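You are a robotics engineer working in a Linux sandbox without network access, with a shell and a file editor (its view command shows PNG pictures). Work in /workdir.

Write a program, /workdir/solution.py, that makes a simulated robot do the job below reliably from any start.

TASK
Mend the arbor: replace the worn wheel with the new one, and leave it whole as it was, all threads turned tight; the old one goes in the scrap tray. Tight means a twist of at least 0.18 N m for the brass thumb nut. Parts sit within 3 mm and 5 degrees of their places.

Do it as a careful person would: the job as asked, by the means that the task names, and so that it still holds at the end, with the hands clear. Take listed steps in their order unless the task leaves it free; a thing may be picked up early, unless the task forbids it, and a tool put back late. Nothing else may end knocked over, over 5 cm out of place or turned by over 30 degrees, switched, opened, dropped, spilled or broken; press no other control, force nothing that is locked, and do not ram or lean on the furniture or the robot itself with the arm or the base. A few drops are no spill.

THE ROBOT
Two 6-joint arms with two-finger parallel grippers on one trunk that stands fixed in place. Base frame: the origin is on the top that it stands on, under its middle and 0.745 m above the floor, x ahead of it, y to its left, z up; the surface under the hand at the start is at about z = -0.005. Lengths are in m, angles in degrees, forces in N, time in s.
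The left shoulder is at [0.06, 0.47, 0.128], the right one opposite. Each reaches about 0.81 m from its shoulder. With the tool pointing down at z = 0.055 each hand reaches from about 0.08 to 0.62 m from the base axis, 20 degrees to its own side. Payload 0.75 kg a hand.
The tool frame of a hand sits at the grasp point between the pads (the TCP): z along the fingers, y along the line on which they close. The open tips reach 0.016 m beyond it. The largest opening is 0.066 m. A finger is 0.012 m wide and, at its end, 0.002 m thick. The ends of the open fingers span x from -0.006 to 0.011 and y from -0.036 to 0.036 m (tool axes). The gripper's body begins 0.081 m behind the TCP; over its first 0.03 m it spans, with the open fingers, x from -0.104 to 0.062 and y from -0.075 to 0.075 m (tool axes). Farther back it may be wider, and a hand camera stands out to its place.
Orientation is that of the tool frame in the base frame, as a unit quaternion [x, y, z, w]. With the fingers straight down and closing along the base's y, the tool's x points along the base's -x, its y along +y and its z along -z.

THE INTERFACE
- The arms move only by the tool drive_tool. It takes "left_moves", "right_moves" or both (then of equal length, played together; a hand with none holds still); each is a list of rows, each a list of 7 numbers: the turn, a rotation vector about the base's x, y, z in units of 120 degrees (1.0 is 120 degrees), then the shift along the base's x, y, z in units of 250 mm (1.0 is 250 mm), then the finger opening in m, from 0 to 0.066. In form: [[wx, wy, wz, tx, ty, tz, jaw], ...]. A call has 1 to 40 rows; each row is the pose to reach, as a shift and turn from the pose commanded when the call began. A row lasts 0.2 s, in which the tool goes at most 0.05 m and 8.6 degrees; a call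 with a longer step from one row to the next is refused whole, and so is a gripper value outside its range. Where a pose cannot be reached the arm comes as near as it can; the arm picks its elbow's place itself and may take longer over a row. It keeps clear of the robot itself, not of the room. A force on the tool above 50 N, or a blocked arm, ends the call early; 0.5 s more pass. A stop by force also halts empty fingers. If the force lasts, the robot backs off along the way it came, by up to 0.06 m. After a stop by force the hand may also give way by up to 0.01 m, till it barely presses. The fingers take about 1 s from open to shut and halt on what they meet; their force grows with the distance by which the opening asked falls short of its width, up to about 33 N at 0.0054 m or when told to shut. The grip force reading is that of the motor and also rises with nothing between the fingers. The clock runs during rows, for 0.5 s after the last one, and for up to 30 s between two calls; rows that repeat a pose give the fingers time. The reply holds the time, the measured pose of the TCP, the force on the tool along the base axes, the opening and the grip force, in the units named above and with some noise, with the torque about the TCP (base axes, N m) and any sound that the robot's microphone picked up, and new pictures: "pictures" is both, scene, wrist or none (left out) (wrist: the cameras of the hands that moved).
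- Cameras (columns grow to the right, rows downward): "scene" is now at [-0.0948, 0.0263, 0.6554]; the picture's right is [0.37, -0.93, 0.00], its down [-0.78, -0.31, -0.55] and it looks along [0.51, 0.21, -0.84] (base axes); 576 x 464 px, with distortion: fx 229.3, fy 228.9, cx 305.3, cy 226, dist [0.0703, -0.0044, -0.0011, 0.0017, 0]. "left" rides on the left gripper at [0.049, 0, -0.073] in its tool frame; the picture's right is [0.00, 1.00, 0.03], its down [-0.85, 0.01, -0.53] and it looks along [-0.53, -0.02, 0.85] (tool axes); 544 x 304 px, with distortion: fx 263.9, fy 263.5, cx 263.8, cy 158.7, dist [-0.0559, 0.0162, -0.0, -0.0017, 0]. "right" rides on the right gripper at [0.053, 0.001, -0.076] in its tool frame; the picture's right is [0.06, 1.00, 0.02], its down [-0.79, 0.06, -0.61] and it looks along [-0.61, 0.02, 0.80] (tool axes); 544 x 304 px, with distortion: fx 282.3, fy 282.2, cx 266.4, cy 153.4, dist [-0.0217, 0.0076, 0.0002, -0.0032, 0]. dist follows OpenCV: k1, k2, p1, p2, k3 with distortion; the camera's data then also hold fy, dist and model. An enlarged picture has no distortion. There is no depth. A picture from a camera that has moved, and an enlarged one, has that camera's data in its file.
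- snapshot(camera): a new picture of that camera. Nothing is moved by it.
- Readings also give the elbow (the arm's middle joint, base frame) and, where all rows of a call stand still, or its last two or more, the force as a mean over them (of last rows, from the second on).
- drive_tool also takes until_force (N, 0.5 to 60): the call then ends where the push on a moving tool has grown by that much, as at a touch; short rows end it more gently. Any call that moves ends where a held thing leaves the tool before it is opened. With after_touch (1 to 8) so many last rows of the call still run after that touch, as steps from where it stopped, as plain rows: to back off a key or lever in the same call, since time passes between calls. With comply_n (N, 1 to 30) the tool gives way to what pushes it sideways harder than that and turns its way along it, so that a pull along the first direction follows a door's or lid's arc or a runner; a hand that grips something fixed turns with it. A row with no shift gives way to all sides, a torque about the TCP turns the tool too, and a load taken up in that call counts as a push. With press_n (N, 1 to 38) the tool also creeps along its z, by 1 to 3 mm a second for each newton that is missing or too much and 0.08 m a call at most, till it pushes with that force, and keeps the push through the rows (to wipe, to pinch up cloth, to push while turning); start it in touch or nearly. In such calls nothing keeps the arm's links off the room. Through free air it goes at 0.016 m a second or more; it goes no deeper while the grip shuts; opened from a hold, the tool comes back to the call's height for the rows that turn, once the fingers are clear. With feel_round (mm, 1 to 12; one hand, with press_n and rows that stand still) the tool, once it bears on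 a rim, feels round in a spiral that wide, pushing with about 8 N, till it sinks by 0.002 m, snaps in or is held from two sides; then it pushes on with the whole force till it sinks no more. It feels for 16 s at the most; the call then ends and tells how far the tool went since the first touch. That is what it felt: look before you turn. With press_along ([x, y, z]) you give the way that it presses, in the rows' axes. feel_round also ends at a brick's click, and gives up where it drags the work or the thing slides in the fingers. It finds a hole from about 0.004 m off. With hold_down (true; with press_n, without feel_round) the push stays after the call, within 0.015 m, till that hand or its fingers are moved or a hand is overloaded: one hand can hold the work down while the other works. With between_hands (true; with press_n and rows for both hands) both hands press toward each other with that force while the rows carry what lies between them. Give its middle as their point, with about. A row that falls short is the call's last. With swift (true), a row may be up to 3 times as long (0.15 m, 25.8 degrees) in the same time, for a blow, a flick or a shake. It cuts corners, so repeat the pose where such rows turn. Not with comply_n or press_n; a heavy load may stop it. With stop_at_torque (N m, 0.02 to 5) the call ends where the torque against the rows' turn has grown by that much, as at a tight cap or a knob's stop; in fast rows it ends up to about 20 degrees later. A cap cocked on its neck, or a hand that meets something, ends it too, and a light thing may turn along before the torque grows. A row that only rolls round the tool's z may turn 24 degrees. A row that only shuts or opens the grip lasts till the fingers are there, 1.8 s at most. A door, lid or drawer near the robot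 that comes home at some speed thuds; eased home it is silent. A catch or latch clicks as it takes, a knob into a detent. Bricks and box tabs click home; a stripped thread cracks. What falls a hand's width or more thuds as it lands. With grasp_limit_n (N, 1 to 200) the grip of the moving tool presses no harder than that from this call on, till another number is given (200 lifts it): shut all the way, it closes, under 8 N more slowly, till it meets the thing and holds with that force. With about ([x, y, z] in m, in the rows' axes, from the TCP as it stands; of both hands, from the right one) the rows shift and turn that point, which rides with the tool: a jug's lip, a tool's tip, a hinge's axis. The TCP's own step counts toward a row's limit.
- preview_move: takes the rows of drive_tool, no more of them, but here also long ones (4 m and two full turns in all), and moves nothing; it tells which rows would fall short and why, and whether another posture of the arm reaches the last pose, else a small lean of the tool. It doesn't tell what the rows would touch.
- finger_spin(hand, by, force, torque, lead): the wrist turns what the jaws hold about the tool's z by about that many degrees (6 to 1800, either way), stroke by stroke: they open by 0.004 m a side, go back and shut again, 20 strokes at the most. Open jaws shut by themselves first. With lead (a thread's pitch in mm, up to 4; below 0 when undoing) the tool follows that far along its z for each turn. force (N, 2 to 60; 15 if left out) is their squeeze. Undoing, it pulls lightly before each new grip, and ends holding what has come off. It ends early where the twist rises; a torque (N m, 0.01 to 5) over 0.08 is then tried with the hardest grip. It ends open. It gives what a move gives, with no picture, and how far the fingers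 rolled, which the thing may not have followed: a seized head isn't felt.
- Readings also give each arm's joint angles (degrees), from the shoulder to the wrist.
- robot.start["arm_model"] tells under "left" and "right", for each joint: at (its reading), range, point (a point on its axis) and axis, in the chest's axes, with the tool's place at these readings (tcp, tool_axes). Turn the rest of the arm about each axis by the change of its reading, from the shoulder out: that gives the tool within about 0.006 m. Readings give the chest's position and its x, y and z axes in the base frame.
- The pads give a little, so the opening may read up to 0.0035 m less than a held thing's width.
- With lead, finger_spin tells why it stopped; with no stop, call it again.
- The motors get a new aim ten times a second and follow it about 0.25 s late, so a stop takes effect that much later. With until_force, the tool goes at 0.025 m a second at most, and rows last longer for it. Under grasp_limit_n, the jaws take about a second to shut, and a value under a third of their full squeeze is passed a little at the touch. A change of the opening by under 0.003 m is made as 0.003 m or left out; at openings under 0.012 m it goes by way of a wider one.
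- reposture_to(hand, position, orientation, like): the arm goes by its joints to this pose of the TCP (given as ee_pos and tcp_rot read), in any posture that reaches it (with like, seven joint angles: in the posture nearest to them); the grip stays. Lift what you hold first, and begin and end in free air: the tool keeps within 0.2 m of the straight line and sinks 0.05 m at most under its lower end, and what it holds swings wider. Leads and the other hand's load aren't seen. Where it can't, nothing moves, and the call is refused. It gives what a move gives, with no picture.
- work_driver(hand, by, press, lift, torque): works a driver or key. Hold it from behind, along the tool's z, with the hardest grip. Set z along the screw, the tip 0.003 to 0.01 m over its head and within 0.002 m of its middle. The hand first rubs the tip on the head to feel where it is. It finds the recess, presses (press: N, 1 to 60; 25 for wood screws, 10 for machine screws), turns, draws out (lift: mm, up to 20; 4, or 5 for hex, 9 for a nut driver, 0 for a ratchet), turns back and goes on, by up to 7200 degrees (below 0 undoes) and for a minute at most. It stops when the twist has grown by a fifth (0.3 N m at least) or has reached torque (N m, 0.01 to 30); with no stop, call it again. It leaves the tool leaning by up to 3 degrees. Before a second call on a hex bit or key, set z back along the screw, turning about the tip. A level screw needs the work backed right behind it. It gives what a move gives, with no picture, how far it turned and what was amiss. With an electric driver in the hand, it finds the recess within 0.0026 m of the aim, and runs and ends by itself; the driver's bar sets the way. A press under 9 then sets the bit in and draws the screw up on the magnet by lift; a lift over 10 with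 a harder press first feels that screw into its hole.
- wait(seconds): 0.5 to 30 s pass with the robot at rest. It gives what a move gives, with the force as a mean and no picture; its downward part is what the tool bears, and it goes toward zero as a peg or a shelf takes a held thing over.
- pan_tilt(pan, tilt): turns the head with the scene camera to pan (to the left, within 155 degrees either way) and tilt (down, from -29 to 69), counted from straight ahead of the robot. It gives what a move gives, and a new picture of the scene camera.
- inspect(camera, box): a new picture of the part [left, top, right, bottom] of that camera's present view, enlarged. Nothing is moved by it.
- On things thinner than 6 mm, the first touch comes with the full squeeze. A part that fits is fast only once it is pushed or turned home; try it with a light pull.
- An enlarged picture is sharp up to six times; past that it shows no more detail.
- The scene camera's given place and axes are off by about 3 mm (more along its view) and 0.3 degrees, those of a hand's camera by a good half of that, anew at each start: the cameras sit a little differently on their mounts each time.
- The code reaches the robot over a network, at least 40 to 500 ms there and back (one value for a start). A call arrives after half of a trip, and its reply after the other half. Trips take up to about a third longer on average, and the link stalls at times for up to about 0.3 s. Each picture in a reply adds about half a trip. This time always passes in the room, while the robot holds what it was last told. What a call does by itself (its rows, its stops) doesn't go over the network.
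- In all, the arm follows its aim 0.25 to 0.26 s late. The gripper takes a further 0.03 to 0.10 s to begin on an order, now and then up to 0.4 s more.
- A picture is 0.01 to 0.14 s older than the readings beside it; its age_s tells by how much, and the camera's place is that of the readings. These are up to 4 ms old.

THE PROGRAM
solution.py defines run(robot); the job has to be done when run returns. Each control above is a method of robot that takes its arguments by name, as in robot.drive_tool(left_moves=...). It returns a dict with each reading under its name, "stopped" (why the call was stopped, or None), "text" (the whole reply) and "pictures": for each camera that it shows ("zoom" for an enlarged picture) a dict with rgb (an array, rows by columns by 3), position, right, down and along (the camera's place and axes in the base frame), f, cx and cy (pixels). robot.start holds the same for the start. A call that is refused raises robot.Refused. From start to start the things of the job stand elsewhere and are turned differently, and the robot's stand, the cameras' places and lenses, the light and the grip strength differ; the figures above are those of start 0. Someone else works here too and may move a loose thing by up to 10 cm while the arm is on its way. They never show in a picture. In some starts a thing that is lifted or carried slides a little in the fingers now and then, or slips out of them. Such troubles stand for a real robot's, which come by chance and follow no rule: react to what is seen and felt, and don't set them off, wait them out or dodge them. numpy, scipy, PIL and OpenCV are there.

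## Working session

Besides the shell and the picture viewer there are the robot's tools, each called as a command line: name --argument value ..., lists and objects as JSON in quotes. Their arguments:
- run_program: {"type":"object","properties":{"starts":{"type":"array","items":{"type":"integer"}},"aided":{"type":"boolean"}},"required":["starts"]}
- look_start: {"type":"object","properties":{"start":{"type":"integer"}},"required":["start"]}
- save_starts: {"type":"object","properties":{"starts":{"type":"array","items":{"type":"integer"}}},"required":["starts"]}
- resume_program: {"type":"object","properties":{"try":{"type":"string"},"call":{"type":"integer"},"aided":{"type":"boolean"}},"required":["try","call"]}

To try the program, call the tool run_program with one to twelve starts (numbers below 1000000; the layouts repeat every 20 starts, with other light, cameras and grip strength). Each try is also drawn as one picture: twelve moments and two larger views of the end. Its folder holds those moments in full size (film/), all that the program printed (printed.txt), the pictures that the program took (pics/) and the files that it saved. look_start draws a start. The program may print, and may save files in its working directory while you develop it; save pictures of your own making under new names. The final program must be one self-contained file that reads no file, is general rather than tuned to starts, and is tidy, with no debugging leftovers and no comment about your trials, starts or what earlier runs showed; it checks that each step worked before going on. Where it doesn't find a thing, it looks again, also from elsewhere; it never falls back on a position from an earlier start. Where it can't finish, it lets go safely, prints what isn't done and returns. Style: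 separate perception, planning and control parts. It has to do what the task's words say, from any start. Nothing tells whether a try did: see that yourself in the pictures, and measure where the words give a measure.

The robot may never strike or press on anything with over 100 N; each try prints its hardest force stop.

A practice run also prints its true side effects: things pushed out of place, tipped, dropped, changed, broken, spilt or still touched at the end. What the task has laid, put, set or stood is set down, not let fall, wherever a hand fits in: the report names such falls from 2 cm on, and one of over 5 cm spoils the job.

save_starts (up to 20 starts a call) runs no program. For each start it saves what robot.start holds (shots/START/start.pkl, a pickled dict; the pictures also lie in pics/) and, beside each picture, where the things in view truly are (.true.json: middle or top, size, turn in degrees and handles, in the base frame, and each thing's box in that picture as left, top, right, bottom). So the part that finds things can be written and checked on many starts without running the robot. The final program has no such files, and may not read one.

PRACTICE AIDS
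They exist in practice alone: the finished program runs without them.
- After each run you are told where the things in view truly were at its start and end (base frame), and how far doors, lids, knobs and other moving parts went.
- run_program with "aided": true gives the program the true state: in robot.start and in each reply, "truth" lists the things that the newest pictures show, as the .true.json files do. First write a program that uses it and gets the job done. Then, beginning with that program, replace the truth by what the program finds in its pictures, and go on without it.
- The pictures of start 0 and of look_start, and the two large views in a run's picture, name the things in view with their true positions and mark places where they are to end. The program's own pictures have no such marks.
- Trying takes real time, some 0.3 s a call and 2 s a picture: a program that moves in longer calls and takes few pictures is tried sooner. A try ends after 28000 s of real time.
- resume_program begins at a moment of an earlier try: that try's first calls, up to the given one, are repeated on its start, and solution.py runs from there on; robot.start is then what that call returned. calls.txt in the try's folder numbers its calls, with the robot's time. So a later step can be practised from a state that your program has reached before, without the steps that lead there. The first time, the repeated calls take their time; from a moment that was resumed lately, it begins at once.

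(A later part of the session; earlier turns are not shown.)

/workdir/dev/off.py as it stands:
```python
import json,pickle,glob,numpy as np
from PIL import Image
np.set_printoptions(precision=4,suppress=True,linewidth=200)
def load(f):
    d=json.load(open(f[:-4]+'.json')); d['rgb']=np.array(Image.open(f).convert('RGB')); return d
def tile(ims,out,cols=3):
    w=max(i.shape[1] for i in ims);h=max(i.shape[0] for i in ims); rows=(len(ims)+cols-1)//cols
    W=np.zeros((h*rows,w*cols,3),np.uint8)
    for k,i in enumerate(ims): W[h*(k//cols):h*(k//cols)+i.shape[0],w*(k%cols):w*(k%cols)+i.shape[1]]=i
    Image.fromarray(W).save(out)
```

```bash
cd /workdir && cat src/50_arm.py src/60_job.py
```

```text
# ------------------------------------------------------------------------------------------------
# Control: the arm
# ------------------------------------------------------------------------------------------------

class Arm:
    """Moves one arm in true coordinates, and leads each joint by its sag and friction."""

    SAG = np.array([0, -0.95, -0.62, 0, 0, 0])
    FRICTION = np.array([0.22, 0.58, 0.40, 0.16, 0.08, 0.2])
    WIDE_OPEN = 0.066

    def __init__(self, robot, side):
        self.robot, self.side = robot, side
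        self.as_read, self.chain = Chain(robot.start, side), Chain(robot.start, side)
        self.lead = self.SAG.copy()         # the command less the reading
        self.jaw = self.WIDE_OPEN
        self._take(robot.start)

    def _take(self, reply):
        """Keep a reply's readings; the tool's place is read more finely than the joints are."""
        joints = np.array(reply[self.side + "_joint angles"])[JOINTS]
        pose = Pose(np.array(reply[self.side + "_ee_pos"]), self.as_read.pose(joints).turn)
        finer = self.as_read.solve(pose, joints)
        self.joints = joints if finer is None else finer
        self.width = reply[self.side + "_width"]
        self.force = np.array(reply[self.side + "_contact_force"])
        self.twist = reply[self.side + "_torque"][2]

    @property
    def pose(self):
        return self.chain.pose(self.joints)

    @property
    def yaw(self):
        return bearing(self.pose.turn.apply([-1, 0, 0]))

    def _drive(self, commands, **options):
        """Send joint commands as rows, and keep track of how far the command leads."""
        begin = self.as_read.pose(self.joints + self.lead)
        rows = []
        for pose in map(self.as_read.pose, commands):
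            turn = (pose.turn * begin.turn.inv()).as_rotvec(degrees=True)
            rows.append(np.r_[turn / 120, (pose.place - begin.place) / 0.25, self.jaw].tolist())
        reply = self.robot.drive_tool(**{self.side + "_moves": rows}, **options)
        self._take(reply)
        self.lead = self.SAG.copy() if reply["stopped"] else commands[-1] - self.joints
        if reply["stopped"]:
            raise Stopped(reply["stopped"])

    def follow(self, poses, free=True):
        """Go through the poses, one a row. Not free: the tool may touch something."""
        commands, command, reached, joints = [], self.joints + self.lead, self.joints, self.joints
        for pose in poses:
            joints = self.chain.solve(pose, joints)
            if joints is None:
                raise Trouble("a place is out of the arm's reach")
            moves = abs(joints - reached) > 0.05
            led = joints + self.SAG + np.sign(joints - reached) * self.FRICTION
            command, reached = np.where(moves, led, command), np.where(moves, joints, reached)
            commands.append(command)
        for first in range(0, len(commands), 28):
            self._drive(commands[first:first + 28])
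        if free:
            self.lead = np.clip(self.lead, self.SAG - self.FRICTION, self.SAG + self.FRICTION)

    def move(self, goal, step=0.02, free=True):
        self.follow(line(self.pose, goal, step), free)

    def travel(self, goal, height):
        """Go up to that height, across, and down to the goal."""
        above = goal.raised(max(0, height - goal.place[2]))
        if self.pose.place[2] < height - 5 * MM:
            self.move(self.pose.raised(height - self.pose.place[2]))
        self.follow(swing(self.chain.shoulder, self.pose, above))
        if goal.place[2] < height:
            self.move(goal)

    def withdraw(self):
        """Draw the hand up toward its shoulder and aside, out of the head camera's way."""
        shoulder = self.chain.shoulder
        for angle in bearing(self.pose.place - shoulder), -30 * np.sign(shoulder[1]):
            rest = Pose(shoulder + turned(angle).apply([0.23, 0, 0.19]), pointing_down(angle))
            self.follow(swing(shoulder, self.pose, rest))

    def settle(self, goal, within=0.8 * MM, tries=8):
        """Correct the pose till it is that near to the goal."""
        for _ in range(tries):
            place = self.pose.place
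            if apart(place, goal.place) < within and abs(place[2] - goal.place[2]) < 1.2 * MM:
                return
            if np.linalg.norm(self.force) > 16:
                raise Trouble("the hand has met something")
            self.move(goal, step=0.004)

    def relax(self):
        """Stop pushing: put the command where the arm stays at rest without friction's help."""
        self._drive([self.joints + self.SAG])

    def lower(self, goal, beyond):
        """Go down, so far beyond the goal at most, till the hand is held up; tells whether it is."""
        unloaded = self.force[2]
        for depth in np.arange(-2 * MM, beyond + 4.1 * MM, 2 * MM):
            self.move(goal.raised(-depth), step=3 * MM, free=False)
            if self.pose.place[2] > goal.place[2] - depth + 3.5 * MM or self.force[2] > unloaded + 7:
                self.relax()
                return True
        return False

    def set_jaw(self, opening, **options):
        self.jaw = min(opening, self.WIDE_OPEN)
        self._drive([self.joints + self.lead] * 2, **options)

    def roll(self, to, step, rise=0.0, **options):
        """Turn the last joint to that reading, while the others only raise the hand."""
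        self.relax()
        begin = self.joints + self.lead
        end = self.chain.solve(self.pose.raised(rise), self.joints) + self.lead
        end[5] = to
        commands = np.linspace(begin, end, int(abs(to - begin[5]) / step) + 2)[1:]
        for some in np.array_split(commands, int(abs(to - begin[5]) / 165) + 1):
            self._drive(some, **options)

    def wind(self, by):
        """Turn the last joint's command on a little, and hold it."""
        self._drive([self.joints + self.lead + [0, 0, 0, 0, 0, by]] * 3)


class HandEye:
    """An arm's own camera, and the calibration of the arm by it."""

    def __init__(self, arm):
        self.arm = arm
        self.picture = arm.robot.start["pictures"][arm.side]
        given, pose = View(self.picture), arm.as_read.pose(arm.as_read.home)
        self.origin, self.axes = pose.to_local(given.origin), pose.turn.inv().apply(given.axes)
        self.sightings, self.landmarks = [], {}

    def _placed(self, picture, pose):
        return View(picture, pose.to_world(self.origin), pose.turn.apply(self.axes))

    def _enlarged(self, point, height, pose):
        box = self._placed(self.picture, pose).box_round(point, height)
        reply = self.arm.robot.inspect(camera=self.arm.side, box=box)
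        return self._placed(reply["pictures"]["zoom"], pose)

    def look(self, point, height):
        """An enlarged view of so much round a point."""
        pose = self.arm.pose
        view = self._enlarged(point, height, pose)
        for hull in Fingers(self.arm.width).hulls():
            view.hide(pose.to_world(hull))
        return view

    def register(self):
        """Correct the camera's place on the hand by where it sees the fingertips."""
        tool = Pose(np.zeros(3), Rot.identity())
        view = self._enlarged(np.array([0, 0, 0.012]), 0.062, tool)
        fit = locate(view, Fingers(self.arm.width), np.zeros(3), reach=0.008, depth=0.012, tilt=0.1)
        if fit.support > 0.7:
            self.origin = self.origin - fit.centre
        return fit.support > 0.7

    def add_sighting(self, name, rough_place, fit, scale, tilt):
        """Note how an upright thing that stays put was seen, its axis good to tilt degrees."""
        pose = self.arm.pose
        self.landmarks.setdefault(name, rough_place)
        self.sightings.append((list(self.landmarks).index(name), self.arm.joints,
                               (pose.to_local(fit.centre) - self.origin) / scale,
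                               pose.turn.inv().apply(fit.axis), tilt))

    def calibrate(self, scale):
        """Fit the arm's errors to all sightings; returns the parts' scale and the landmarks."""
        chain, rough = self.arm.chain, np.array(list(self.landmarks.values()))

        def adopt(x):
            chain.offsets, chain.shift = x[:6] * [1.5, 1, 1, 3, 3, 3], x[6:9] * 5 * MM
            places = rough + x[10:].reshape(-1, 3) * [3 * MM, 3 * MM, 6 * MM]
            return scale * (1 + 0.02 * x[9]), places

        def misfit(x):
            size, places = adopt(x)
            errors = [x]
            for index, joints, sight, axis, tilt in self.sightings:
                pose = chain.pose(joints)
                miss = pose.to_world(self.origin + size * sight) - places[index]
                errors += [miss / (0.3 * MM), np.degrees(pose.turn.apply(axis)[:2]) / tilt]
            return np.concatenate(errors)

        best = least_squares(misfit, np.zeros(10 + rough.size), loss="soft_l1", f_scale=2,
                             max_nfev=25)
        size, places = adopt(best.x)
        self.last_misfit = best.fun
        return size, dict(zip(self.landmarks, places))




# ------------------------------------------------------------------------------------------------
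# Control: the job
# ------------------------------------------------------------------------------------------------

class Mender:
    LOOK = (-0.012, 0, 0.04)        # where a thing is in the tool's frame while it is looked at
    # The views for the calibration: the yaw from straight outward, and the arbor's place.
    VIEWS = ((60, (-0.06, 0, 0.11)), (110, (-0.04, 0, 0.08)), (30, (-0.08, 0, 0.08)),
             (-60, (-0.05, 0, 0.08)), (0, (-0.03, 0, 0.07)))
    SWEEP = 160                     # of the wrist, either way
    TIGHT = 0.3                     # N m, over what the wrist's own friction takes

    def __init__(self, robot):
        self.arms = [Arm(robot, "left"), Arm(robot, "right")]
        self.head = Head(robot)
        self.arm = self.eye = self.planner = self.arbor = self.scale = self.first_look = None
        self.places, self.held, self.shaft_end = {}, None, None

    def over_arbor(self, height):
        return self.arbor + height * self.scale * UP

    def on_shaft(self, place):
        return apart(place, self.arbor) < 0.008 and place[2] > self.over_arbor(-0.03)[2]

    def yaw_at(self, place):
        if self.on_shaft(place):
            return bearing(self.arbor - self.arm.chain.shoulder)
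        return self.planner.yaw_at(place)

    def go(self, goal):
        if apart(goal.place, self.arm.pose.place) < 0.03 and self.on_shaft(goal.to_world(self.LOOK)):
            self.arm.travel(goal, goal.place[2])
        else:
            self.arm.travel(goal, self.over_arbor(SHAFT_END)[2] + 0.04)

    # -- Getting ready

    def survey(self):
        for arm in self.arms:
            if abs(arm.pose.place[1]) < 0.3:
                arm.withdraw()
        self.arbor, self.scale = self.head.find_arbor()
        self.places = {NEW: self.head.find_part(NEW, self.scale)}
        low_things = (self.places[NEW], NEW.radius), (self.head.find_tray().place, 0.08)
        self.arm = min(self.arms, key=lambda arm: sum(apart(place, arm.chain.shoulder)
                                                      for place, _ in low_things))
        self.first_look = self.head.overview()
        self.planner = Planner(self.arm, self.first_look, self.arbor, low_things)

    def calibrate(self):
        """Look at the arbor from several sides, to learn the arm's errors and the parts' scale."""
        self.eye, rough = HandEye(self.arm), self.arbor
        outward, registered = bearing(rough - self.arm.chain.shoulder), False
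        for yaw, point in self.VIEWS:
            self.arm.travel(hand_at(self.arbor, outward + yaw, point), 0)
            registered = registered or self.eye.register()
            doubt = 0.015 if self.eye.sightings else 0.035
            fit = locate(self.eye.look(self.arbor, 0.09 + 1.5 * doubt), STACK.scaled(self.scale),
                         self.arbor, reach=doubt, depth=doubt / 2, tilt=10)
            if registered and fit.support > 0.7:
                self.eye.add_sighting("arbor", rough, fit, self.scale, 0.2)
                self.scale, marks = self.eye.calibrate(self.scale)
                self.arbor = marks["arbor"]
        self.head.shift += self.arbor - rough
        self.head.level = self.over_arbor(BENCH)[2]
        self.places[NEW] = self.places[NEW] + self.arbor - rough
        self.places.update({part: self.over_arbor(part.seat) for part in (NUT, FLANGE, FELT, WORN)})
        if len(self.eye.sightings) < 3:
            raise Trouble("the hand camera does not show the arbor well")

    # -- Looking

    def see(self, part, place, reach=0.008, tilt=1.0):
        """A part as the hand camera shows it near that place."""
        body = part.body
        if self.on_shaft(place) and part is not NUT:
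            body = body + SHAFT.raised(SHAFT_END - (place[2] - self.arbor[2]) / self.scale)
        view = self.eye.look(place - part.height / 2 * UP, 2.4 * part.radius + 2 * reach + 0.012)
        fit = locate(view, body.scaled(self.scale), place, reach=reach, depth=0.008, tilt=tilt)
        if fit.support < 0.5:
            raise Trouble(f"the {part.name} is not where it should be")
        return fit

    def visit(self, part, place):
        """Hold the open hand over a part, and note exactly where it is."""
        self.arm.jaw = min(2 * part.radius * self.scale + 0.02, Arm.WIDE_OPEN)
        self.go(hand_at(place, self.yaw_at(place), self.LOOK))
        fit = self.see(part, place, reach=0.008 if self.on_shaft(place) else 0.02)
        self.places[part] = fit.centre
        return fit

    def find(self, part):
        """Go to a part: where it was last, else on the arbor, else anywhere on the bench."""
        for place in self.places[part], self.over_arbor(NUT_OFF if part is NUT else part.seat):
            with suppress(Trouble):
                return self.visit(part, place)
        self.stand_back()
        likely = 0.3 + share(self.first_look.bare, disc(part.radius))
        return self.visit(part, self.head.find_part(part, self.scale, likely))

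    def measure_shaft(self):
        """The shaft has play in its stand: see where its end is now."""
        end = self.over_arbor(SHAFT_END)
        self.go(hand_at(end, self.yaw_at(end), (-0.005, 0, 0.028)))
        view = self.eye.look(end, 0.04)
        fit = locate(view, SHAFT_FACE.scaled(self.scale), end, reach=0.006, depth=0, tilt=0.1)
        if fit.support < 0.7:
            raise Trouble("the end of the shaft is not where it should be")
        self.shaft_end = view.at_height(fit.centre, end[2])

    def in_hand(self, part):
        """The place and the axis of the held part in the tool's frame."""
        pose = self.arm.pose
        fit = self.see(part, pose.to_world(part.grip), tilt=5)
        axis = pose.turn.inv().apply(fit.axis)
        return pose.to_local(fit.centre), axis if lean(-axis) > 2.5 else -UP

    # -- Handling

    def grip(self, part, place, force):
        self.arm.settle(hand_at(place, self.arm.yaw, part.grip), within=MM)
        self.arm.set_jaw(0, grasp_limit_n=force)
        if abs(self.arm.width - 2 * part.radius * self.scale + MM) > 4 * MM:
            self.let_go(part)
            raise Trouble(f"the fingers have not got the {part.name}")

    def let_go(self, part):
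        self.arm.set_jaw(2 * part.radius * self.scale + 0.012)
        self.held = None

    def pick(self, part):
        place = self.find(part).centre
        self.arm.settle(hand_at(place, self.arm.yaw, part.grip).raised(0.024), within=1.5 * MM)
        self.grip(part, place, 30)
        self.held = part
        lift = 0.02
        if self.on_shaft(place):
            lift = self.over_arbor(SHAFT_END + part.height)[2] - place[2] + 0.012
        self.arm.move(self.arm.pose.raised(lift), step=0.005)
        self.in_hand(part)

    def set_down(self, part, spot, yaw):
        place = spot + part.height * self.scale * UP
        self.go(hand_at(place, yaw, part.grip).raised(0.035))
        point, axis = self.in_hand(part)
        goal = hand_at(place, yaw, point, axis)
        self.arm.move(goal.raised(0.006), step=0.006)
        rests = self.arm.lower(goal, beyond=0.012)
        if not rests or self.arm.pose.place[2] > goal.place[2] + 0.008:
            raise Trouble(f"the {part.name} does not come to rest where it should")
        self.places[part] = self.arm.pose.to_world(point)
        self.let_go(part)
        self.arm.move(self.arm.pose.raised(0.035), step=0.007)
        self.places[part] = self.see(part, self.places[part]).centre

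    def park(self, part):
        self.pick(part)
        taken = [place for other, place in self.places.items() if other is not part]
        spot = self.planner.parking(part.radius * self.scale, self.head.overview(), taken)
        self.set_down(part, spot, self.yaw_at(spot))

    def scrap(self, part):
        self.stand_back()
        tray = self.head.find_tray()
        self.pick(part)
        yaw = self.planner.yaw_at(tray.place, tray.yaw + np.arange(45, 360, 90))
        self.set_down(part, tray.place + Tray.FLOOR * UP, yaw)

    def mount(self, part):
        self.measure_shaft()
        self.pick(part)
        yaw = self.yaw_at(self.arbor)
        mouth = self.shaft_end + part.height * self.scale * UP
        seat = self.over_arbor(NUT_OFF if part is NUT else part.seat)
        self.go(hand_at(mouth, yaw, part.grip).raised(0.014))
        point, axis = self.in_hand(part)
        entry = hand_at(mouth, yaw, point, axis)
        self.arm.settle(entry.raised(3 * MM), within=0.6 * MM)
        self.arm.move(entry.raised(-5 * MM), step=2 * MM, free=False)
        if self.arm.pose.place[2] > entry.place[2] - 2 * MM:
            raise Trouble(f"the {part.name} does not go onto the shaft")
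        goal = hand_at(seat + 0.5 * (mouth - seat) * [1, 1, 0], yaw, point, axis)
        if self.arm.pose.place[2] > goal.place[2] + 0.008:
            self.arm.move(goal.raised(0.004), step=0.004, free=False)
        self.arm.lower(goal, beyond=0.004)
        self.let_go(part)
        self.places[part] = seat
        if abs(self.visit(part, seat).centre[2] - seat[2]) > 3 * MM:
            raise Trouble(f"the {part.name} does not sit in its place")

    def stand_back(self):
        pose = self.arm.pose
        self.go(pose.raised(max(0, self.over_arbor(SHAFT_END)[2] + 0.04 - pose.place[2])))
        self.arm.withdraw()

    # -- The thumb nut

    def take_hold_of_nut(self, wrist, force):
        self.arm.roll(wrist, step=20)
        self.grip(NUT, np.r_[self.arbor[:2], self.places[NUT][2]], force)

    def undo_nut(self):
        """Turn the nut till it rises no more."""
        heights = [self.visit(NUT, self.places[NUT]).centre[2]]
        self.arm.move(hand_at(self.places[NUT], self.arm.yaw, NUT.grip).raised(0.02))
        for stroke in range(16):
            self.take_hold_of_nut(-self.SWEEP, 20 if stroke else 33)
            self.arm.roll(self.SWEEP, step=16)
            self.places[NUT] = self.see(NUT, self.places[NUT], tilt=0.2).centre
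            self.let_go(NUT)
            heights.append(self.places[NUT][2])
            if (stroke and heights[-1] - heights[-3] < 1.2 * MM
                    and heights[-1] > self.over_arbor(NUT_OFF - 4 * MM)[2]):
                return
        raise Trouble("the thumb nut does not come off its thread")

    def tighten_nut(self):
        self.visit(NUT, self.places[NUT])
        self.arm.move(hand_at(self.places[NUT], self.arm.yaw, NUT.grip).raised(0.02))
        for _ in range(16):
            self.take_hold_of_nut(self.SWEEP, 16)
            tight = False
            try:
                self.arm.roll(-self.SWEEP, step=8, rise=-3 * MM, stop_at_torque=0.12)
            except Stopped:
                for _ in range(12):
                    self.arm.wind(-0.6)
                    if self.arm.twist > self.TIGHT + 0.1:
                        tight = True
                        break
            self.places[NUT] = self.see(NUT, self.places[NUT], tilt=0.2).centre
            self.let_go(NUT)
            if tight:
                return
        raise Trouble("the thumb nut does not come tight")


def run(robot):
    mender = Mender(robot)
    steps = [("find the things", mender.survey), ("calibrate the arm", mender.calibrate),
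             ("undo the thumb nut", mender.undo_nut),
             *((f"take off the {part.name}", partial(mender.park, part))
               for part in (NUT, FLANGE, FELT)),
             ("put the worn wheel in the scrap tray", partial(mender.scrap, WORN)),
             *((f"fit the {part.name}", partial(mender.mount, part))
               for part in (NEW, FELT, FLANGE, NUT)),
             ("tighten the thumb nut", mender.tighten_nut),
             ("take the hand clear", mender.stand_back)]
    for name, step in steps:
        print(name)
        step()
```

```bash
cd /workdir && cat dev/log.py dev/spy.py dev/bench.py; ls runs | tail -20; ls dev backup
```

```text
# ---- dev logging
import builtins, pickle
np.set_printoptions(precision=4,suppress=True,linewidth=200)
_LOG=open('log.txt','w'); _VIEWS=[]; _N=[0]
def log(*a): builtins.print('[%d]'%_N[0],*a,file=_LOG,flush=True)
def print(*a): builtins.print(*a); log('PRINT',*a)
def mm(v): return np.round(np.array(v)*1000,1)
class Spy:
    def __init__(s,r): s.r=r; s.start=r.start; s.Refused=r.Refused; s.truth=r.start.get('truth')
    def __getattr__(s,n):
        def call(**kw):
            o=getattr(s.r,n)(**kw); _N[0]+=1
            if o.get('truth'): s.truth=o['truth']
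            extra=[l for l in o['text'].split('\n') if not l.startswith(('left_','right_','chest','head pan','clock','left joints','right joints')) and 'has an f' not in l]
            if 'left_ee_pos' in o:
                log(' ',n.replace('drive_tool','d'),*[(len(v) if k.endswith('moves') else '%s=%s'%(k,v)) for k,v in kw.items()],'t',o['clock'],mm(o['left_ee_pos']),'F',o['left_contact_force'],'M',o['left_torque'],'w',o['left_width'],o['left_grasp_force'],'J6',o['left_joint angles'][-1],'STOP '+str(o['stopped'])[:90] if o['stopped'] else '',*[e[:150] for e in extra if not e.startswith('stopped')])
            return o
        return call
_locate=locate
def locate(view,body,centre,axis=UP,**kw):
    fit=_locate(view,body,centre,axis,**kw)
    k=len(_VIEWS); _VIEWS.append(0)
    log('fit',k,'at',mm(fit.centre),'off',mm(fit.centre-centre),'tilt',np.round(np.degrees(fit.axis[:2]),2),'sup %.2f'%fit.support)
    im=view.rgb.copy()
    for p in outline(view,body,fit.centre,fit.axis)[1][::2]: im[int(round(p[1])),int(round(p[0]))]=(0,255,0)
    cv2.imwrite('fit%03d.jpg'%k,im[...,::-1],[cv2.IMWRITE_JPEG_QUALITY,93])
    pickle.dump(dict(png=cv2.imencode('.png',view.rgb)[1],clear=cv2.imencode('.png',view.clear)[1],origin=view.origin,axes=view.axes,lens=view.lens,dist=view.dist,body=body.__dict__,centre=centre,axis=axis,kw=kw,fit=fit.__dict__,call=_N[0]),open('fit%03d.pkl'%k,'wb'))
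    return fit
_follow=Arm.follow
def follow(self,poses,free=True):
    ok=_follow(self,poses,free); log('     goal',mm(poses[-1].place),'err',mm(self.pose.place-poses[-1].place),np.round((self.pose.turn*poses[-1].turn.inv()).as_rotvec(degrees=True),1)); return ok
Arm.follow=follow
_run=run
def run(robot):
    global SPY
    SPY=Spy(robot); _run(SPY)
NAMES={'thumb nut':'brass thumb nut','flange':'clamping flange'}
def truths(name): return [(x['centre'],x['tilt'],x['yaw']) for x in SPY.truth or [] if x['name']==NAMES.get(name,name) and 'centre' in x]
_see=Mender.see
def see(self,part,place,**kw):
    try: fit=_see(self,part,place,**kw)
    except Trouble: log('   NOT SEEN',part.name,truths(part.name)); raise
    log('   SEE',part.name,'rel/s',mm((fit.centre-self.arbor)/self.scale),'local',mm(self.arm.pose.to_local(fit.centre)),np.round(np.degrees(self.arm.pose.turn.inv().apply(fit.axis)[:2]),1),'sup %.2f'%fit.support,*truths(part.name),*truths('arbor shaft')); return fit
Mender.see=see
_cal=Mender.calibrate
def cal(self):
    log('ROUGH',mm(self.arbor),self.scale,{k.name:mm(v) for k,v in self.places.items()})
    _cal(self); log('CAL',self.scale,mm(self.arbor),self.arm.chain.offsets,mm(self.arm.chain.shift))
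Mender.calibrate=cal
import sys,pickle,glob,time
sys.path.insert(0,'/workdir/dev')
from off import *
import os
exec(''.join(open(f).read() for f in sorted(glob.glob('/workdir/src/*.py'))))
def loadfit(f):
    d=pickle.load(open(f,'rb')); K=d['lens']
    v=View(dict(rgb=cv2.imdecode(d['png'],1),f=K[0,0],fy=K[1,1],cx=K[0,2]+.5,cy=K[1,2]+.5,dist=d['dist']),d['origin'],d['axes'])
    if d.get('clear') is not None: v.clear=cv2.imdecode(d['clear'],0)
    b=d['body']
    if 'rings' in b: body=Turned(b['rings'],b['drums'],1)
    elif 'opening' in b: body=Fingers(b['opening'])
    else: body=None
    return v,body,d
def draw(v,body,fit,col=(0,255,0),im=None,k=1):
    if im is None: im=cv2.resize(v.rgb,None,fx=k,fy=k,interpolation=cv2.INTER_CUBIC)
    for p in outline(v,body,fit.centre,fit.axis)[1]:
        p=(p+.5)*k-.5; im[int(round(p[1])),int(round(p[0]))]=col
    return im
def shot(n):
    d=pickle.load(open(f'/workdir/shots/{n}/start.pkl','rb'))
    T={x['name']:x for x in json.load(open(f'/workdir/shots/{n%20}/pics/000_scene.true.json'))['things'] if 'centre' in x}
    return d,T
def topof(t): return np.r_[t['centre'][:2],t['foot_top_z'][1]]
003_start1
004_start1
005_start1
005_start5
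006_start1
006_start2
006_start5
007_start2
008_start0
008_start2
009_start1
010_start1
011_start1
012_start1
013_start1
013_start6
016_start1
017_start1
018_start1
018_start6
backup:
src_018

dev:
base0.py
bench.py
e1.py
e2.py
e3.py
e4.py
e5.py
e6.py
e7.py
e8.py
e9.py
kin0.py
log.py
off.py
setup.py
spy.py
t1.py
t2.pkl
t2.py
t3.py
util0.py
vis0.py
```

```bash
cd /workdir && grep -n "tighten" -A400 runs/018_start6/log.txt | grep -v "goal\|fit " | cut -c1-210 | sed -n 1,140p
```

```text
582:[341] PRINT tighten the thumb nut
583-[342]   d 1 t 532.0 [230.7 154.8 175.8] F [2.6, -4.6, 1.2] M [-0.05, 0.02, -0.07] w 0.0538 0.1 J6 -1.3 
586-[343]    SEE thumb nut rel/s [-0.2  0.2 35.8] local [-11.5  -0.1  40.9] [-0.2  0.1] sup 0.97 ([0.235, 0.136, 0.124], 0, -53.0) ([0.235, 0.136, 0.066], 0, -82.0)
587-[344]   d 2 t 533.8 [235.3 145.7 158.8] F [-1.9, 4.3, -0.7] M [0.1, -0.02, 0.02] w 0.0538 0.1 J6 -1.2 
589-[345]   d 1 t 534.8 [235.4 145.4 158.7] F [-1.0, 0.5, -0.7] M [-0.01, -0.05, 0.07] w 0.0538 0.1 J6 -1.3 
590-[346]   d 9 t 537.5 [236.2 144.7 158.6] F [1.0, -0.9, 0.1] M [0.03, 0.05, -0.03] w 0.0538 0.0 J6 159.7 
591-[347]   d 5 t 539.3 [236.9 144.1 138.4] F [0.0, -0.9, 2.0] M [0.09, 0.01, 0.05] w 0.0538 0.1 J6 160.1 
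593-[348]   d 1 t 540.4 [235.  146.1 137.4] F [1.6, -4.4, 0.4] M [0.08, 0.0, 0.01] w 0.0538 0.0 J6 159.4 
595-[349]   d 1 t 541.5 [236.1 146.4 136.9] F [-2.1, 4.5, -1.5] M [-0.03, 0.0, -0.06] w 0.0538 0.1 J6 159.3 
597-[350]   d 1 t 542.6 [236.1 146.6 138.8] F [-0.1, -0.2, -2.4] M [-0.01, -0.04, -0.05] w 0.0538 0.1 J6 159.3 
599-[351]   d 2 grasp_limit_n=16 t 544.9 [236.7 146.9 139.4] F [-0.1, -0.7, -0.3] M [0.18, 0.06, -0.02] w 0.0334 14.1 J6 159.6 
600-[352]   d 1 t 545.9 [236.7 147.  139.4] F [-0.1, -0.5, 0.9] M [0.01, 0.06, -0.07] w 0.0334 13.9 J6 159.8 
601-[353]   d 20 stop_at_torque=0.12 t 552.4 [238.2 144.8 139.3] F [2.7, -5.7, 0.1] M [0.18, -0.11, 0.08] w 0.0334 14.2 J6 0.5 
602-[354]   d 20 stop_at_torque=0.12 t 557.2 [236.  145.8 138.4] F [0.6, -1.4, 1.9] M [-0.01, 0.06, 0.15] w 0.0334 14.2 J6 -159.0 
604-[355]    SEE thumb nut rel/s [ 1.6 -0.6 34.1] local [ 2.7 -0.2  5.2] [-0.1  0.1] sup 0.94 ([0.236, 0.135, 0.123], 1, -12.0) ([0.236, 0.136, 0.066], 1, -84.0)
605-[356]   d 2 t 559.2 [236.6 145.7 138.6] F [-1.0, -1.6, 0.1] M [-0.12, -0.01, 0.06] w 0.0454 0.0 J6 -159.3 
606-[357]   d 1 t 560.3 [236.8 145.6 138.6] F [0.6, -0.7, -0.8] M [-0.05, 0.0, -0.08] w 0.0454 0.2 J6 -159.1 
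607-[358]   d 8 t 562.9 [236.7 145.5 138.6] F [0.9, -0.7, 0.7] M [-0.01, -0.01, -0.03] w 0.0454 0.1 J6 -0.2 
608-[359]   d 8 t 565.4 [236.3 146.6 138.9] F [-1.8, 2.4, -0.9] M [0.0, 0.02, -0.05] w 0.0454 0.1 J6 160.0 
609-[360]   d 1 t 566.4 [236.5 145.6 138.4] F [1.1, -1.2, 1.9] M [0.05, -0.03, -0.08] w 0.0454 0.1 J6 160.2 
611-[361]   d 1 t 567.5 [236.2 146.3 136.9] F [0.2, -0.5, 2.3] M [0.09, -0.02, 0.02] w 0.0454 0.0 J6 160.2 
613-[362]   d 2 grasp_limit_n=16 t 569.3 [236.2 146.3 136.8] F [0.1, 0.2, 1.8] M [0.01, 0.0, 0.0] w 0.0332 14.6 J6 160.2 
614-[363]   d 1 t 570.5 [236.2 146.4 136.8] F [-0.1, 0.1, -0.3] M [-0.13, -0.03, 0.03] w 0.0332 14.4 J6 160.2 
615-[364]   d 21 stop_at_torque=0.12 t 577.5 [237.5 144.6 136. ] F [1.8, -4.0, 1.1] M [0.1, 0.0, 0.09] w 0.033 14.7 J6 -3.2 
616-[365]   d 20 stop_at_torque=0.12 t 582.4 [235.6 146.6 135.5] F [-1.5, 1.2, -0.4] M [0.12, 0.06, 0.1] w 0.033 14.5 J6 -159.7 
618-[366]    SEE thumb nut rel/s [ 0.5  0.7 32.9] local [ 1.8 -0.2  3.6] [0.3 0.3] sup 0.93 ([0.235, 0.137, 0.122], 1, 29.0) ([0.235, 0.136, 0.066], 1, -84.0)
619-[367]   d 2 t 584.5 [235.5 146.5 135.6] F [-1.3, 1.8, 0.2] M [0.07, -0.01, 0.06] w 0.0449 0.0 J6 -160.0 
620-[368]   d 1 t 585.5 [235.1 147.1 135.6] F [-1.0, 2.5, -1.1] M [-0.03, -0.09, 0.02] w 0.0449 0.1 J6 -160.0 
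621-[369]   d 8 t 588.0 [237.3 146.9 133.1] F [1.3, -2.6, -0.6] M [-0.07, -0.01, -0.01] w 0.0449 0.0 J6 -0.3 
622-[370]   d 8 t 590.5 [234.7 148.8 133.9] F [-1.1, 3.6, -2.0] M [-0.06, 0.01, -0.05] w 0.0449 0.1 J6 159.6 
623-[371]   d 1 t 591.6 [236.6 146.3 133.9] F [-0.8, 4.5, -1.9] M [-0.06, -0.03, -0.08] w 0.0449 0.1 J6 160.0 
625-[372]   d 1 t 592.8 [235.9 146.2 136.2] F [0.9, 0.0, -1.9] M [-0.03, -0.04, 0.03] w 0.0449 0.0 J6 160.0 
627-[373]   d 2 grasp_limit_n=16 t 594.7 [236.5 145.6 137.3] F [0.7, -1.4, 0.2] M [-0.05, -0.05, 0.03] w 0.0328 14.5 J6 160.0 
628-[374]   d 1 t 595.8 [236.5 145.5 137.4] F [-1.1, 1.6, 0.2] M [-0.02, 0.03, -0.04] w 0.0328 14.9 J6 159.9 
629-[375]   d 21 stop_at_torque=0.12 t 603.2 [237.2 144.9 137.3] F [0.6, -0.5, -0.2] M [0.1, 0.09, 0.09] w 0.0325 14.4 J6 -3.4 
630-[376]   d 20 stop_at_torque=0.12 t 608.1 [236.9 144.7 136.5] F [0.0, 0.8, 0.7] M [0.17, 0.11, 0.12] w 0.0325 14.5 J6 -159.6 
632-[377]    SEE thumb nut rel/s [ 1.2 -0.8 31.9] local [ 1.1 -0.1  5.7] [0.2 0. ] sup 0.92 ([0.236, 0.135, 0.121], 1, 68.0) ([0.235, 0.136, 0.066], 1, -84.0)
633-[378]   d 2 t 610.1 [237.8 143.4 136.3] F [-0.2, -1.5, -0.1] M [-0.08, 0.0, 0.02] w 0.0454 0.1 J6 -159.8 
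634-[379]   d 1 t 611.2 [237.8 143.7 136.3] F [-1.1, 1.3, -1.5] M [0.0, 0.06, -0.02] w 0.0454 0.2 J6 -159.8 
635-[380]   d 8 t 613.6 [238.2 143.6 136.7] F [-0.9, 2.3, -0.7] M [0.02, -0.03, -0.05] w 0.0454 0.0 J6 -0.9 
636-[381]   d 8 t 616.0 [238.3 142.4 136.9] F [0.6, -1.4, 1.3] M [0.07, 0.03, -0.07] w 0.0454 0.0 J6 159.2 
637-[382]   d 2 t 617.3 [236.4 144.1 135.3] F [1.6, -2.5, 0.5] M [0.0, -0.05, 0.07] w 0.0454 0.1 J6 158.8 
639-[383]   d 1 t 618.4 [236.6 145.9 135.1] F [1.1, -1.9, 0.8] M [-0.06, 0.02, 0.03] w 0.0454 0.0 J6 158.8 
641-[384]   d 2 grasp_limit_n=16 t 620.2 [236.7 146.7 135. ] F [1.3, -1.3, 0.8] M [0.04, -0.03, 0.05] w 0.0334 15.3 J6 158.9 
642-[385]   d 1 t 621.3 [236.6 146.8 135. ] F [-0.4, 2.2, -2.0] M [-0.16, -0.14, 0.04] w 0.0334 15.0 J6 158.9 
643-[386]   d 20 stop_at_torque=0.12 t 627.3 [238.2 144.8 134.5] F [2.4, -4.3, 0.8] M [0.13, -0.07, 0.03] w 0.0334 14.7 J6 0.4 
644-[387]   d 20 stop_at_torque=0.12 t 632.2 [235.9 145.7 134.1] F [-0.2, -2.0, 0.4] M [0.02, 0.02, 0.1] w 0.0334 15.2 J6 -159.7 
646-[388]    SEE thumb nut rel/s [ 1.  -0.4 30.3] local [ 2.1 -0.2  4.9] [0.1 0.2] sup 0.93 ([0.235, 0.136, 0.119], 0, 110.0) ([0.235, 0.136, 0.066], 0, -84.0)
647-[389]   d 2 t 634.5 [235.9 146.2 134.1] F [-1.1, -0.1, 0.0] M [0.09, 0.03, 0.08] w 0.0454 0.0 J6 -160.0 
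648-[390]   d 1 t 635.5 [235.3 145.8 134.3] F [0.7, -2.7, 0.4] M [0.11, -0.02, 0.08] w 0.0454 0.1 J6 -160.1 
649-[391]   d 8 t 637.9 [236.9 146.1 132.9] F [1.6, -1.9, -0.9] M [-0.06, 0.0, -0.06] w 0.0454 0.1 J6 -0.5 
650-[392]   d 8 t 640.4 [235.2 147.3 133.2] F [-0.2, 0.6, -1.9] M [-0.02, -0.06, -0.05] w 0.0454 0.1 J6 159.1 
651-[393]   d 1 t 641.6 [235.8 145.6 133.4] F [-3.5, 4.1, -0.2] M [-0.03, 0.05, -0.03] w 0.0454 0.1 J6 159.4 
653-[394]   d 2 grasp_limit_n=16 t 643.5 [237.2 144.7 133.3] F [-1.5, 3.0, -0.1] M [-0.14, -0.04, 0.05] w 0.0325 14.3 J6 159.4 
654-[395]   d 1 t 644.6 [237.2 144.7 133.4] F [-0.9, 1.6, 0.2] M [-0.14, -0.03, 0.03] w 0.0325 14.0 J6 159.4 
655-[396]   d 20 stop_at_torque=0.12 t 649.5 [237.3 144.8 132.5] F [-0.7, -0.5, 0.5] M [0.02, -0.03, 0.11] w 0.0325 14.0 J6 -0.1 
656-[397]   d 20 stop_at_torque=0.12 t 654.3 [236.6 145.2 132. ] F [-0.3, 2.0, -0.5] M [-0.05, 0.01, 0.07] w 0.0325 13.9 J6 -159.4 
658-[398]    SEE thumb nut rel/s [ 0.1  0.5 28.4] local [-0.1 -0.2  4.7] [-0.1  0. ] sup 0.88 ([0.235, 0.137, 0.118], 1, 152.0) ([0.235, 0.136, 0.066], 1, -84.0)
659-[399]   d 2 t 656.4 [237.1 145.9 132. ] F [-1.3, 2.3, -0.6] M [-0.08, 0.0, 0.05] w 0.0456 0.0 J6 -159.6 
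660-[400]   d 1 t 657.5 [236.9 146.3 132. ] F [-1.3, 1.5, -0.8] M [-0.04, -0.01, 0.06] w 0.0456 0.0 J6 -159.7 
661-[401]   d 8 t 659.9 [237.9 145.1 131.2] F [1.6, -2.9, 0.4] M [-0.06, 0.0, -0.02] w 0.0456 0.0 J6 -0.5 
662-[402]   d 8 t 662.4 [237.2 147.5 131.3] F [-0.6, 2.2, -1.5] M [-0.07, -0.1, -0.05] w 0.0456 0.1 J6 159.2 
663-[403]   d 1 t 663.4 [237.7 146.4 131.5] F [3.4, -3.9, 0.1] M [0.03, 0.05, 0.08] w 0.0456 0.0 J6 159.6 
665-[404]   d 1 t 664.5 [236.5 145.7 131.8] F [2.3, -4.4, 0.1] M [0.08, -0.03, 0.04] w 0.0456 0.0 J6 158.8 
667-[405]   d 2 grasp_limit_n=16 t 666.4 [236.  145.6 132. ] F [3.7, -5.2, -0.5] M [0.08, -0.05, 0.01] w 0.0332 14.9 J6 158.4 
668-[406]   d 1 t 667.5 [236.1 145.6 132.1] F [0.1, 0.1, -0.1] M [-0.04, -0.11, 0.05] w 0.0332 14.9 J6 158.1 
669-[407]   d 20 stop_at_torque=0.12 t 672.4 [237.1 145.2 131. ] F [2.0, -3.1, 1.7] M [0.14, 0.08, 0.11] w 0.0332 14.9 J6 -0.1 
670-[408]   d 20 stop_at_torque=0.12 t 677.2 [236.4 146.1 130.5] F [-0.5, 1.2, -0.7] M [-0.01, 0.01, 0.1] w 0.0332 14.7 J6 -160.0 
672-[409]    SEE thumb nut rel/s [ 0.6  0.5 27.2] local [1.1 0.  4.6] [0.6 0.7] sup 0.90 ([0.235, 0.137, 0.116], 0, -166.0) ([0.235, 0.136, 0.066], 0, -84.0)
673-[410]   d 2 t 679.2 [236.  146.  130.5] F [-1.6, 2.2, -0.3] M [-0.05, -0.02, 0.05] w 0.0451 0.0 J6 -160.8 
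674-[411]   d 1 t 680.2 [235.6 145.1 130.5] F [0.6, -1.2, 0.9] M [0.04, 0.0, 0.06] w 0.0451 0.0 J6 -161.3 
675-[412]   d 9 t 683.0 [236.4 145.9 128.9] F [1.1, -1.3, -0.4] M [-0.08, 0.01, -0.05] w 0.0451 0.0 J6 7.9 
676-[413]   d 8 t 685.5 [235.2 146.1 128.9] F [-0.1, -0.4, -0.6] M [0.04, 0.02, -0.05] w 0.0451 0.1 J6 158.6 
677-[414]   d 1 t 686.5 [235.8 147.3 129.3] F [-2.9, 5.3, -0.4] M [-0.05, 0.01, 0.04] w 0.0451 0.2 J6 158.7 
679-[415]   d 1 t 687.6 [236.5 145.7 130. ] F [-1.6, 4.1, -0.9] M [0.02, 0.07, -0.03] w 0.0451 0.0 J6 158.7 
681-[416]   d 2 grasp_limit_n=16 t 689.5 [237.3 144.7 130. ] F [-2.8, 4.4, -0.6] M [-0.08, -0.11, 0.01] w 0.0332 14.7 J6 158.8 
682-[417]   d 1 t 690.6 [237.3 144.7 130. ] F [-1.2, 1.2, 0.6] M [-0.07, -0.02, 0.02] w 0.0332 14.5 J6 158.8 
683-[418]   d 20 stop_at_torque=0.12 t 692.4 [237.4 144.9 130. ] F [-1.0, 1.1, -0.1] M [-0.09, 0.04, -0.04] w 0.0332 14.2 J6 141.1 STOP stopped in row 3 (left hand): the torque grew by the amount asked; the com
684-[419]   d 3 t 693.9 [237.3 144.9 130. ] F [-1.0, 1.8, 0.2] M [-0.11, -0.16, 0.1] w 0.0332 15.0 J6 140.9 
685-[420]   d 3 t 695.4 [237.3 144.9 130. ] F [-2.2, 2.2, -0.4] M [-0.14, 0.03, 0.08] w 0.0332 14.7 J6 140.8 
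686-[421]   d 3 t 696.9 [237.3 144.9 130. ] F [-1.1, 1.8, -0.2] M [-0.11, -0.13, 0.08] w 0.0332 14.5 J6 140.1 
687-[422]   d 3 t 698.3 [237.4 144.9 129.9] F [0.5, -1.2, -0.6] M [0.13, 0.13, 0.13] w 0.0332 15.0 J6 139.7 
688-[423]   d 3 t 699.8 [237.4 144.9 130. ] F [-0.7, 0.8, 0.4] M [-0.06, -0.13, 0.29] w 0.0332 15.2 J6 139.3 
689-[424]   d 3 t 701.2 [237.4 144.7 129.9] F [-0.2, -1.1, 3.5] M [0.15, 0.09, 0.26] w 0.0332 14.0 J6 138.7 
690-[425]   d 3 t 702.7 [237.4 144.6 129.9] F [-1.0, 2.3, 1.2] M [-0.1, -0.02, 0.28] w 0.0332 14.1 J6 138.3 
691-[426]   d 3 t 704.2 [237.3 144.9 130. ] F [-1.4, 1.0, 0.2] M [-0.08, -0.19, 0.24] w 0.0332 14.5 J6 137.4 
692-[427]   d 3 t 705.6 [237.3 144.8 129.9] F [0.7, -0.6, 2.1] M [0.13, 0.1, 0.24] w 0.0332 14.2 J6 137.2 
693-[428]   d 3 t 707.1 [237.3 144.7 129.9] F [0.3, -2.4, 2.0] M [0.12, 0.06, 0.27] w 0.0332 14.9 J6 136.2 
694-[429]   d 3 t 708.6 [237.3 144.9 129.9] F [-2.0, 1.4, 0.9] M [-0.14, -0.01, 0.31] w 0.0332 14.5 J6 135.8 
695-[430]   d 3 t 710.0 [237.3 144.7 129.9] F [0.3, -1.6, 1.3] M [0.12, 0.08, 0.27] w 0.0332 14.0 J6 135.2 
697-[431]    SEE thumb nut rel/s [ 0.8 -0.2 26.8] local [-0.1 -0.1  4.4] [-0.4 -0.3] sup 0.92 ([0.235, 0.136, 0.116], 0, 172.0) ([0.235, 0.136, 0.066], 0, -85.0)
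698-[432]   d 2 t 712.1 [237.6 145.1 129.9] F [-0.9, 0.6, 0.0] M [-0.05, -0.03, 0.03] w 0.0451 0.0 J6 134.8 
699-[433]   d 1 t 713.1 [237.8 145.2 129.9] F [0.2, 1.7, -1.1] M [-0.08, 0.0, 0.0] w 0.0451 0.1 J6 135.1 
700-[434]   d 2 t 714.6 [237.3 143.9 130.1] F [0.6, -1.2, -0.6] M [-0.06, -0.06, -0.01] w 0.0451 0.0 J6 159.5 
701-[435]   d 1 t 715.6 [236.1 145.5 128.8] F [2.6, -4.8, 0.3] M [0.06, -0.03, 0.0] w 0.0451 0.1 J6 159.6 
703-[436]   d 2 grasp_limit_n=16 t 717.5 [236.6 146.3 128.7] F [2.4, -4.7, -0.4] M [0.02, -0.01, 0.02] w 0.0325 13.3 J6 159.4 
704-[437]   d 1 t 718.6 [236.6 146.2 128.7] F [0.2, -0.5, 0.7] M [0.14, 0.04, 0.03] w 0.0325 14.3 J6 159.4 
705-[438]   d 20 stop_at_torque=0.12 t 719.9 [237.  146.1 128.6] F [-0.3, 0.7, 0.4] M [-0.05, 0.07, -0.37] w 0.0323 14.9 J6 152.3 STOP stopped in row 3 (left hand): the torque grew by the amount asked; the comm
706-[439]   d 3 t 721.4 [237.  146.1 128.7] F [-0.5, 2.5, -0.3] M [-0.05, -0.13, -0.23] w 0.0323 15.1 J6 152.5 
707-[440]   d 3 t 722.9 [237.  146.1 128.7] F [0.0, 1.1, -0.6] M [-0.07, -0.12, -0.11] w 0.0323 15.0 J6 152.3 
708-[441]   d 3 t 724.3 [237.  146.1 128.7] F [0.4, 0.1, 0.4] M [-0.07, -0.15, 0.09] w 0.0323 15.2 J6 152.0 
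709-[442]   d 3 t 725.9 [236.9 146.1 128.7] F [0.0, 0.3, 0.1] M [-0.08, -0.16, 0.05] w 0.0323 15.5 J6 151.6 
710-[443]   d 3 t 727.3 [236.8 146.2 128.7] F [-1.7, 0.5, 0.4] M [-0.14, -0.1, 0.07] w 0.0323 15.2 J6 150.9 
711-[444]   d 3 t 728.8 [236.8 146.2 128.7] F [0.4, -0.2, 0.0] M [-0.14, -0.13, 0.08] w 0.0323 15.1 J6 150.1 
712-[445]   d 3 t 730.2 [236.8 146.2 128.6] F [-0.7, 0.9, -0.1] M [-0.13, 0.02, 0.07] w 0.0323 14.9 J6 150.1 
713-[446]   d 3 t 731.7 [236.8 146.2 128.7] F [-0.5, 1.2, 0.2] M [-0.13, -0.14, 0.1] w 0.0323 15.1 J6 149.4 
714-[447]   d 3 t 733.2 [236.9 146.2 128.7] F [-0.6, 2.0, 0.7] M [-0.13, -0.14, 0.08] w 0.0323 14.6 J6 148.5 
715-[448]   d 3 t 734.6 [236.9 146.3 128.7] F [-1.2, 0.9, 0.2] M [-0.07, -0.1, 0.18] w 0.0323 15.1 J6 148.2 
716-[449]   d 3 t 736.1 [237.  146.3 128.7] F [-1.0, 1.1, 0.2] M [-0.09, -0.14, 0.3] w 0.0323 14.9 J6 147.8 
717-[450]   d 3 t 737.5 [237.2 146.4 128.7] F [-1.7, 1.5, 0.2] M [-0.07, -0.18, 0.39] w 0.0323 15.0 J6 147.1 
719-[451]    SEE thumb nut rel/s [ 0.6  0.2 27. ] local [ 1.3 -0.   2.9] [0.2 0.3] sup 0.94 ([0.235, 0.137, 0.116], 0, 163.0) ([0.235, 0.136, 0.066], 0, -85.0)
720-[452]   d 2 t 739.5 [237.5 147.  128.6] F [-0.5, 0.7, -0.6] M [-0.09, -0.01, 0.05] w 0.0454 0.0 J6 146.7 
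721-[453]   d 1 t 740.6 [237.8 147.2 128.6] F [-1.2, 1.1, -0.5] M [0.03, 0.07, -0.04] w 0.0454 0.0 J6 147.5 
722-[454]   d 1 t 741.6 [237.6 147.2 128.6] F [-1.4, 1.4, -0.1] M [-0.03, -0.06, -0.06] w 0.0454 0.1 J6 160.9 
723-[455]   d 1 t 742.7 [236.4 146.3 129.3] F [0.2, 0.6, -2.6] M [-0.06, -0.06, -0.07] w 0.0454 0.0 J6 162.3 
725-[456]   d 2 grasp_limit_n=16 t 744.6 [236.6 145.9 129.4] F [-0.2, 0.7, 0.4] M [-0.04, 0.04, -0.01] w 0.0334 15.2 J6 162.3 
726-[457]   d 1 t 745.7 [236.7 145.9 129.4] F [0.1, 1.1, -0.1] M [-0.06, 0.06, -0.05] w 0.0334 15.1 J6 162.8 
727-[458]   d 21 stop_at_torque=0.12 t 746.9 [236.7 146.4 129.4] F [0.6, 1.3, -0.3] M [-0.08, 0.06, -0.39] w 0.033 13.8 J6 159.6 STOP stopped in row 3 (left hand): the torque grew by the amount asked; the comma
728-[459]   d 3 t 748.4 [236.6 146.4 129.5] F [-0.8, 0.9, 0.0] M [-0.08, -0.14, -0.14] w 0.033 14.0 J6 159.7 
729-[460]   d 3 t 749.9 [236.6 146.4 129.5] F [-0.9, 1.5, 0.0] M [-0.08, -0.13, 0.01] w 0.033 14.1 J6 159.4 
730-[461]   d 3 t 751.4 [236.7 146.4 129.5] F [1.4, -1.0, 0.5] M [0.19, 0.01, 0.04] w 0.033 14.1 J6 158.9 
731-[462]   d 3 t 752.9 [236.6 146.4 129.5] F [-0.1, 1.4, -0.3] M [-0.1, -0.16, 0.07] w 0.033 14.5 J6 158.5 
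732-[463]   d 3 t 754.4 [236.6 146.3 129.5] F [1.0, -1.0, -0.2] M [0.18, -0.02, 0.04] w 0.033 13.9 J6 157.5 
733-[464]   d 3 t 755.9 [236.5 146.4 129.5] F [-1.1, 2.5, 0.0] M [-0.06, -0.17, 0.1] w 0.033 14.3 J6 157.1 
734-[465]   d 3 t 757.3 [236.6 146.5 129.5] F [-0.8, 2.5, 0.4] M [-0.1, -0.13, 0.05] w 0.033 14.4 J6 156.5 
735-[466]   d 3 t 758.8 [236.7 146.6 129.5] F [-0.3, 1.3, 0.0] M [-0.08, -0.18, 0.08] w 0.033 14.1 J6 156.0 
736-[467]   d 3 t 760.2 [236.8 146.5 129.5] F [-1.2, -0.5, -0.6] M [0.18, -0.06, 0.08] w 0.033 13.8 J6 155.2 
737-[468]   d 3 t 761.7 [236.9 146.5 129.5] F [-0.6, 0.8, 0.0] M [-0.01, 0.03, 0.29] w 0.033 13.7 J6 155.1 
738-[469]   d 3 t 763.2 [236.8 146.7 129.5] F [-1.3, 3.1, -0.1] M [-0.03, -0.09, 0.27] w 0.033 13.5 J6 154.3 
739-[470]   d 3 t 764.9 [236.9 146.5 129.5] F [-0.6, 0.6, -0.2] M [-0.1, 0.02, 0.17] w 0.0328 15.1 J6 153.7 
741-[471]    SEE thumb nut rel/s [ 0.5 -0.2 27. ] local [ 1.9 -0.1  3.7] [-0.2  0.2] sup 0.98 ([0.235, 0.136, 0.116], 0, 165.0) ([0.235, 0.136, 0.066], 0, -85.0)
742-[472]   d 2 t 766.9 [237.3 147.  129.6] F [-0.8, 1.5, -0.6] M [-0.05, 0.06, 0.05] w 0.0458 0.1 J6 153.7 
743-[473]   d 1 t 767.9 [236.7 147.3 129.6] F [-0.7, 2.4, -0.5] M [-0.03, -0.07, -0.04] w 0.0458 0.1 J6 153.8 
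744-[474]   d 1 t 769.0 [236.7 147.3 129.5] F [-0.6, 0.4, -0.8] M [0.01, 0.02, 0.01] w 0.0458 0.0 J6 160.4 
745-[475]   d 1 t 770.1 [236.6 145.8 129.2] F [2.3, -4.3, 0.6] M [0.07, 0.02, -0.08] w 0.0458 0.2 J6 161.1 
747-[476]   d 2 grasp_limit_n=16 t 771.9 [236.1 146.3 128.8] F [1.8, -1.6, 0.4] M [-0.18, -0.01, -0.03] w 0.0334 14.2 J6 161.4 
748-[477]   d 1 t 773.2 [236.4 145.7 129. ] F [0.6, -1.5, 0.8] M [0.02, 0.1, -0.08] w 0.0334 14.7 J6 161.7 
749-[478]   d 21 stop_at_torque=0.12 t 774.4 [236.8 145.6 129. ] F [0.7, 0.4, -1.0] M [0.05, 0.12, -0.35] w 0.0323 15.0 J6 157.4 STOP stopped in row 3 (left hand): the torque grew by the amount asked; the comma
750-[479]   d 3 t 775.9 [236.8 145.6 129. ] F [0.0, 1.8, -0.3] M [-0.09, -0.15, -0.27] w 0.0323 14.6 J6 157.6 
751-[480]   d 3 t 777.3 [236.8 145.6 129. ] F [-0.3, 1.1, 1.4] M [-0.05, -0.08, -0.1] w 0.0323 14.8 J6 157.5 
```

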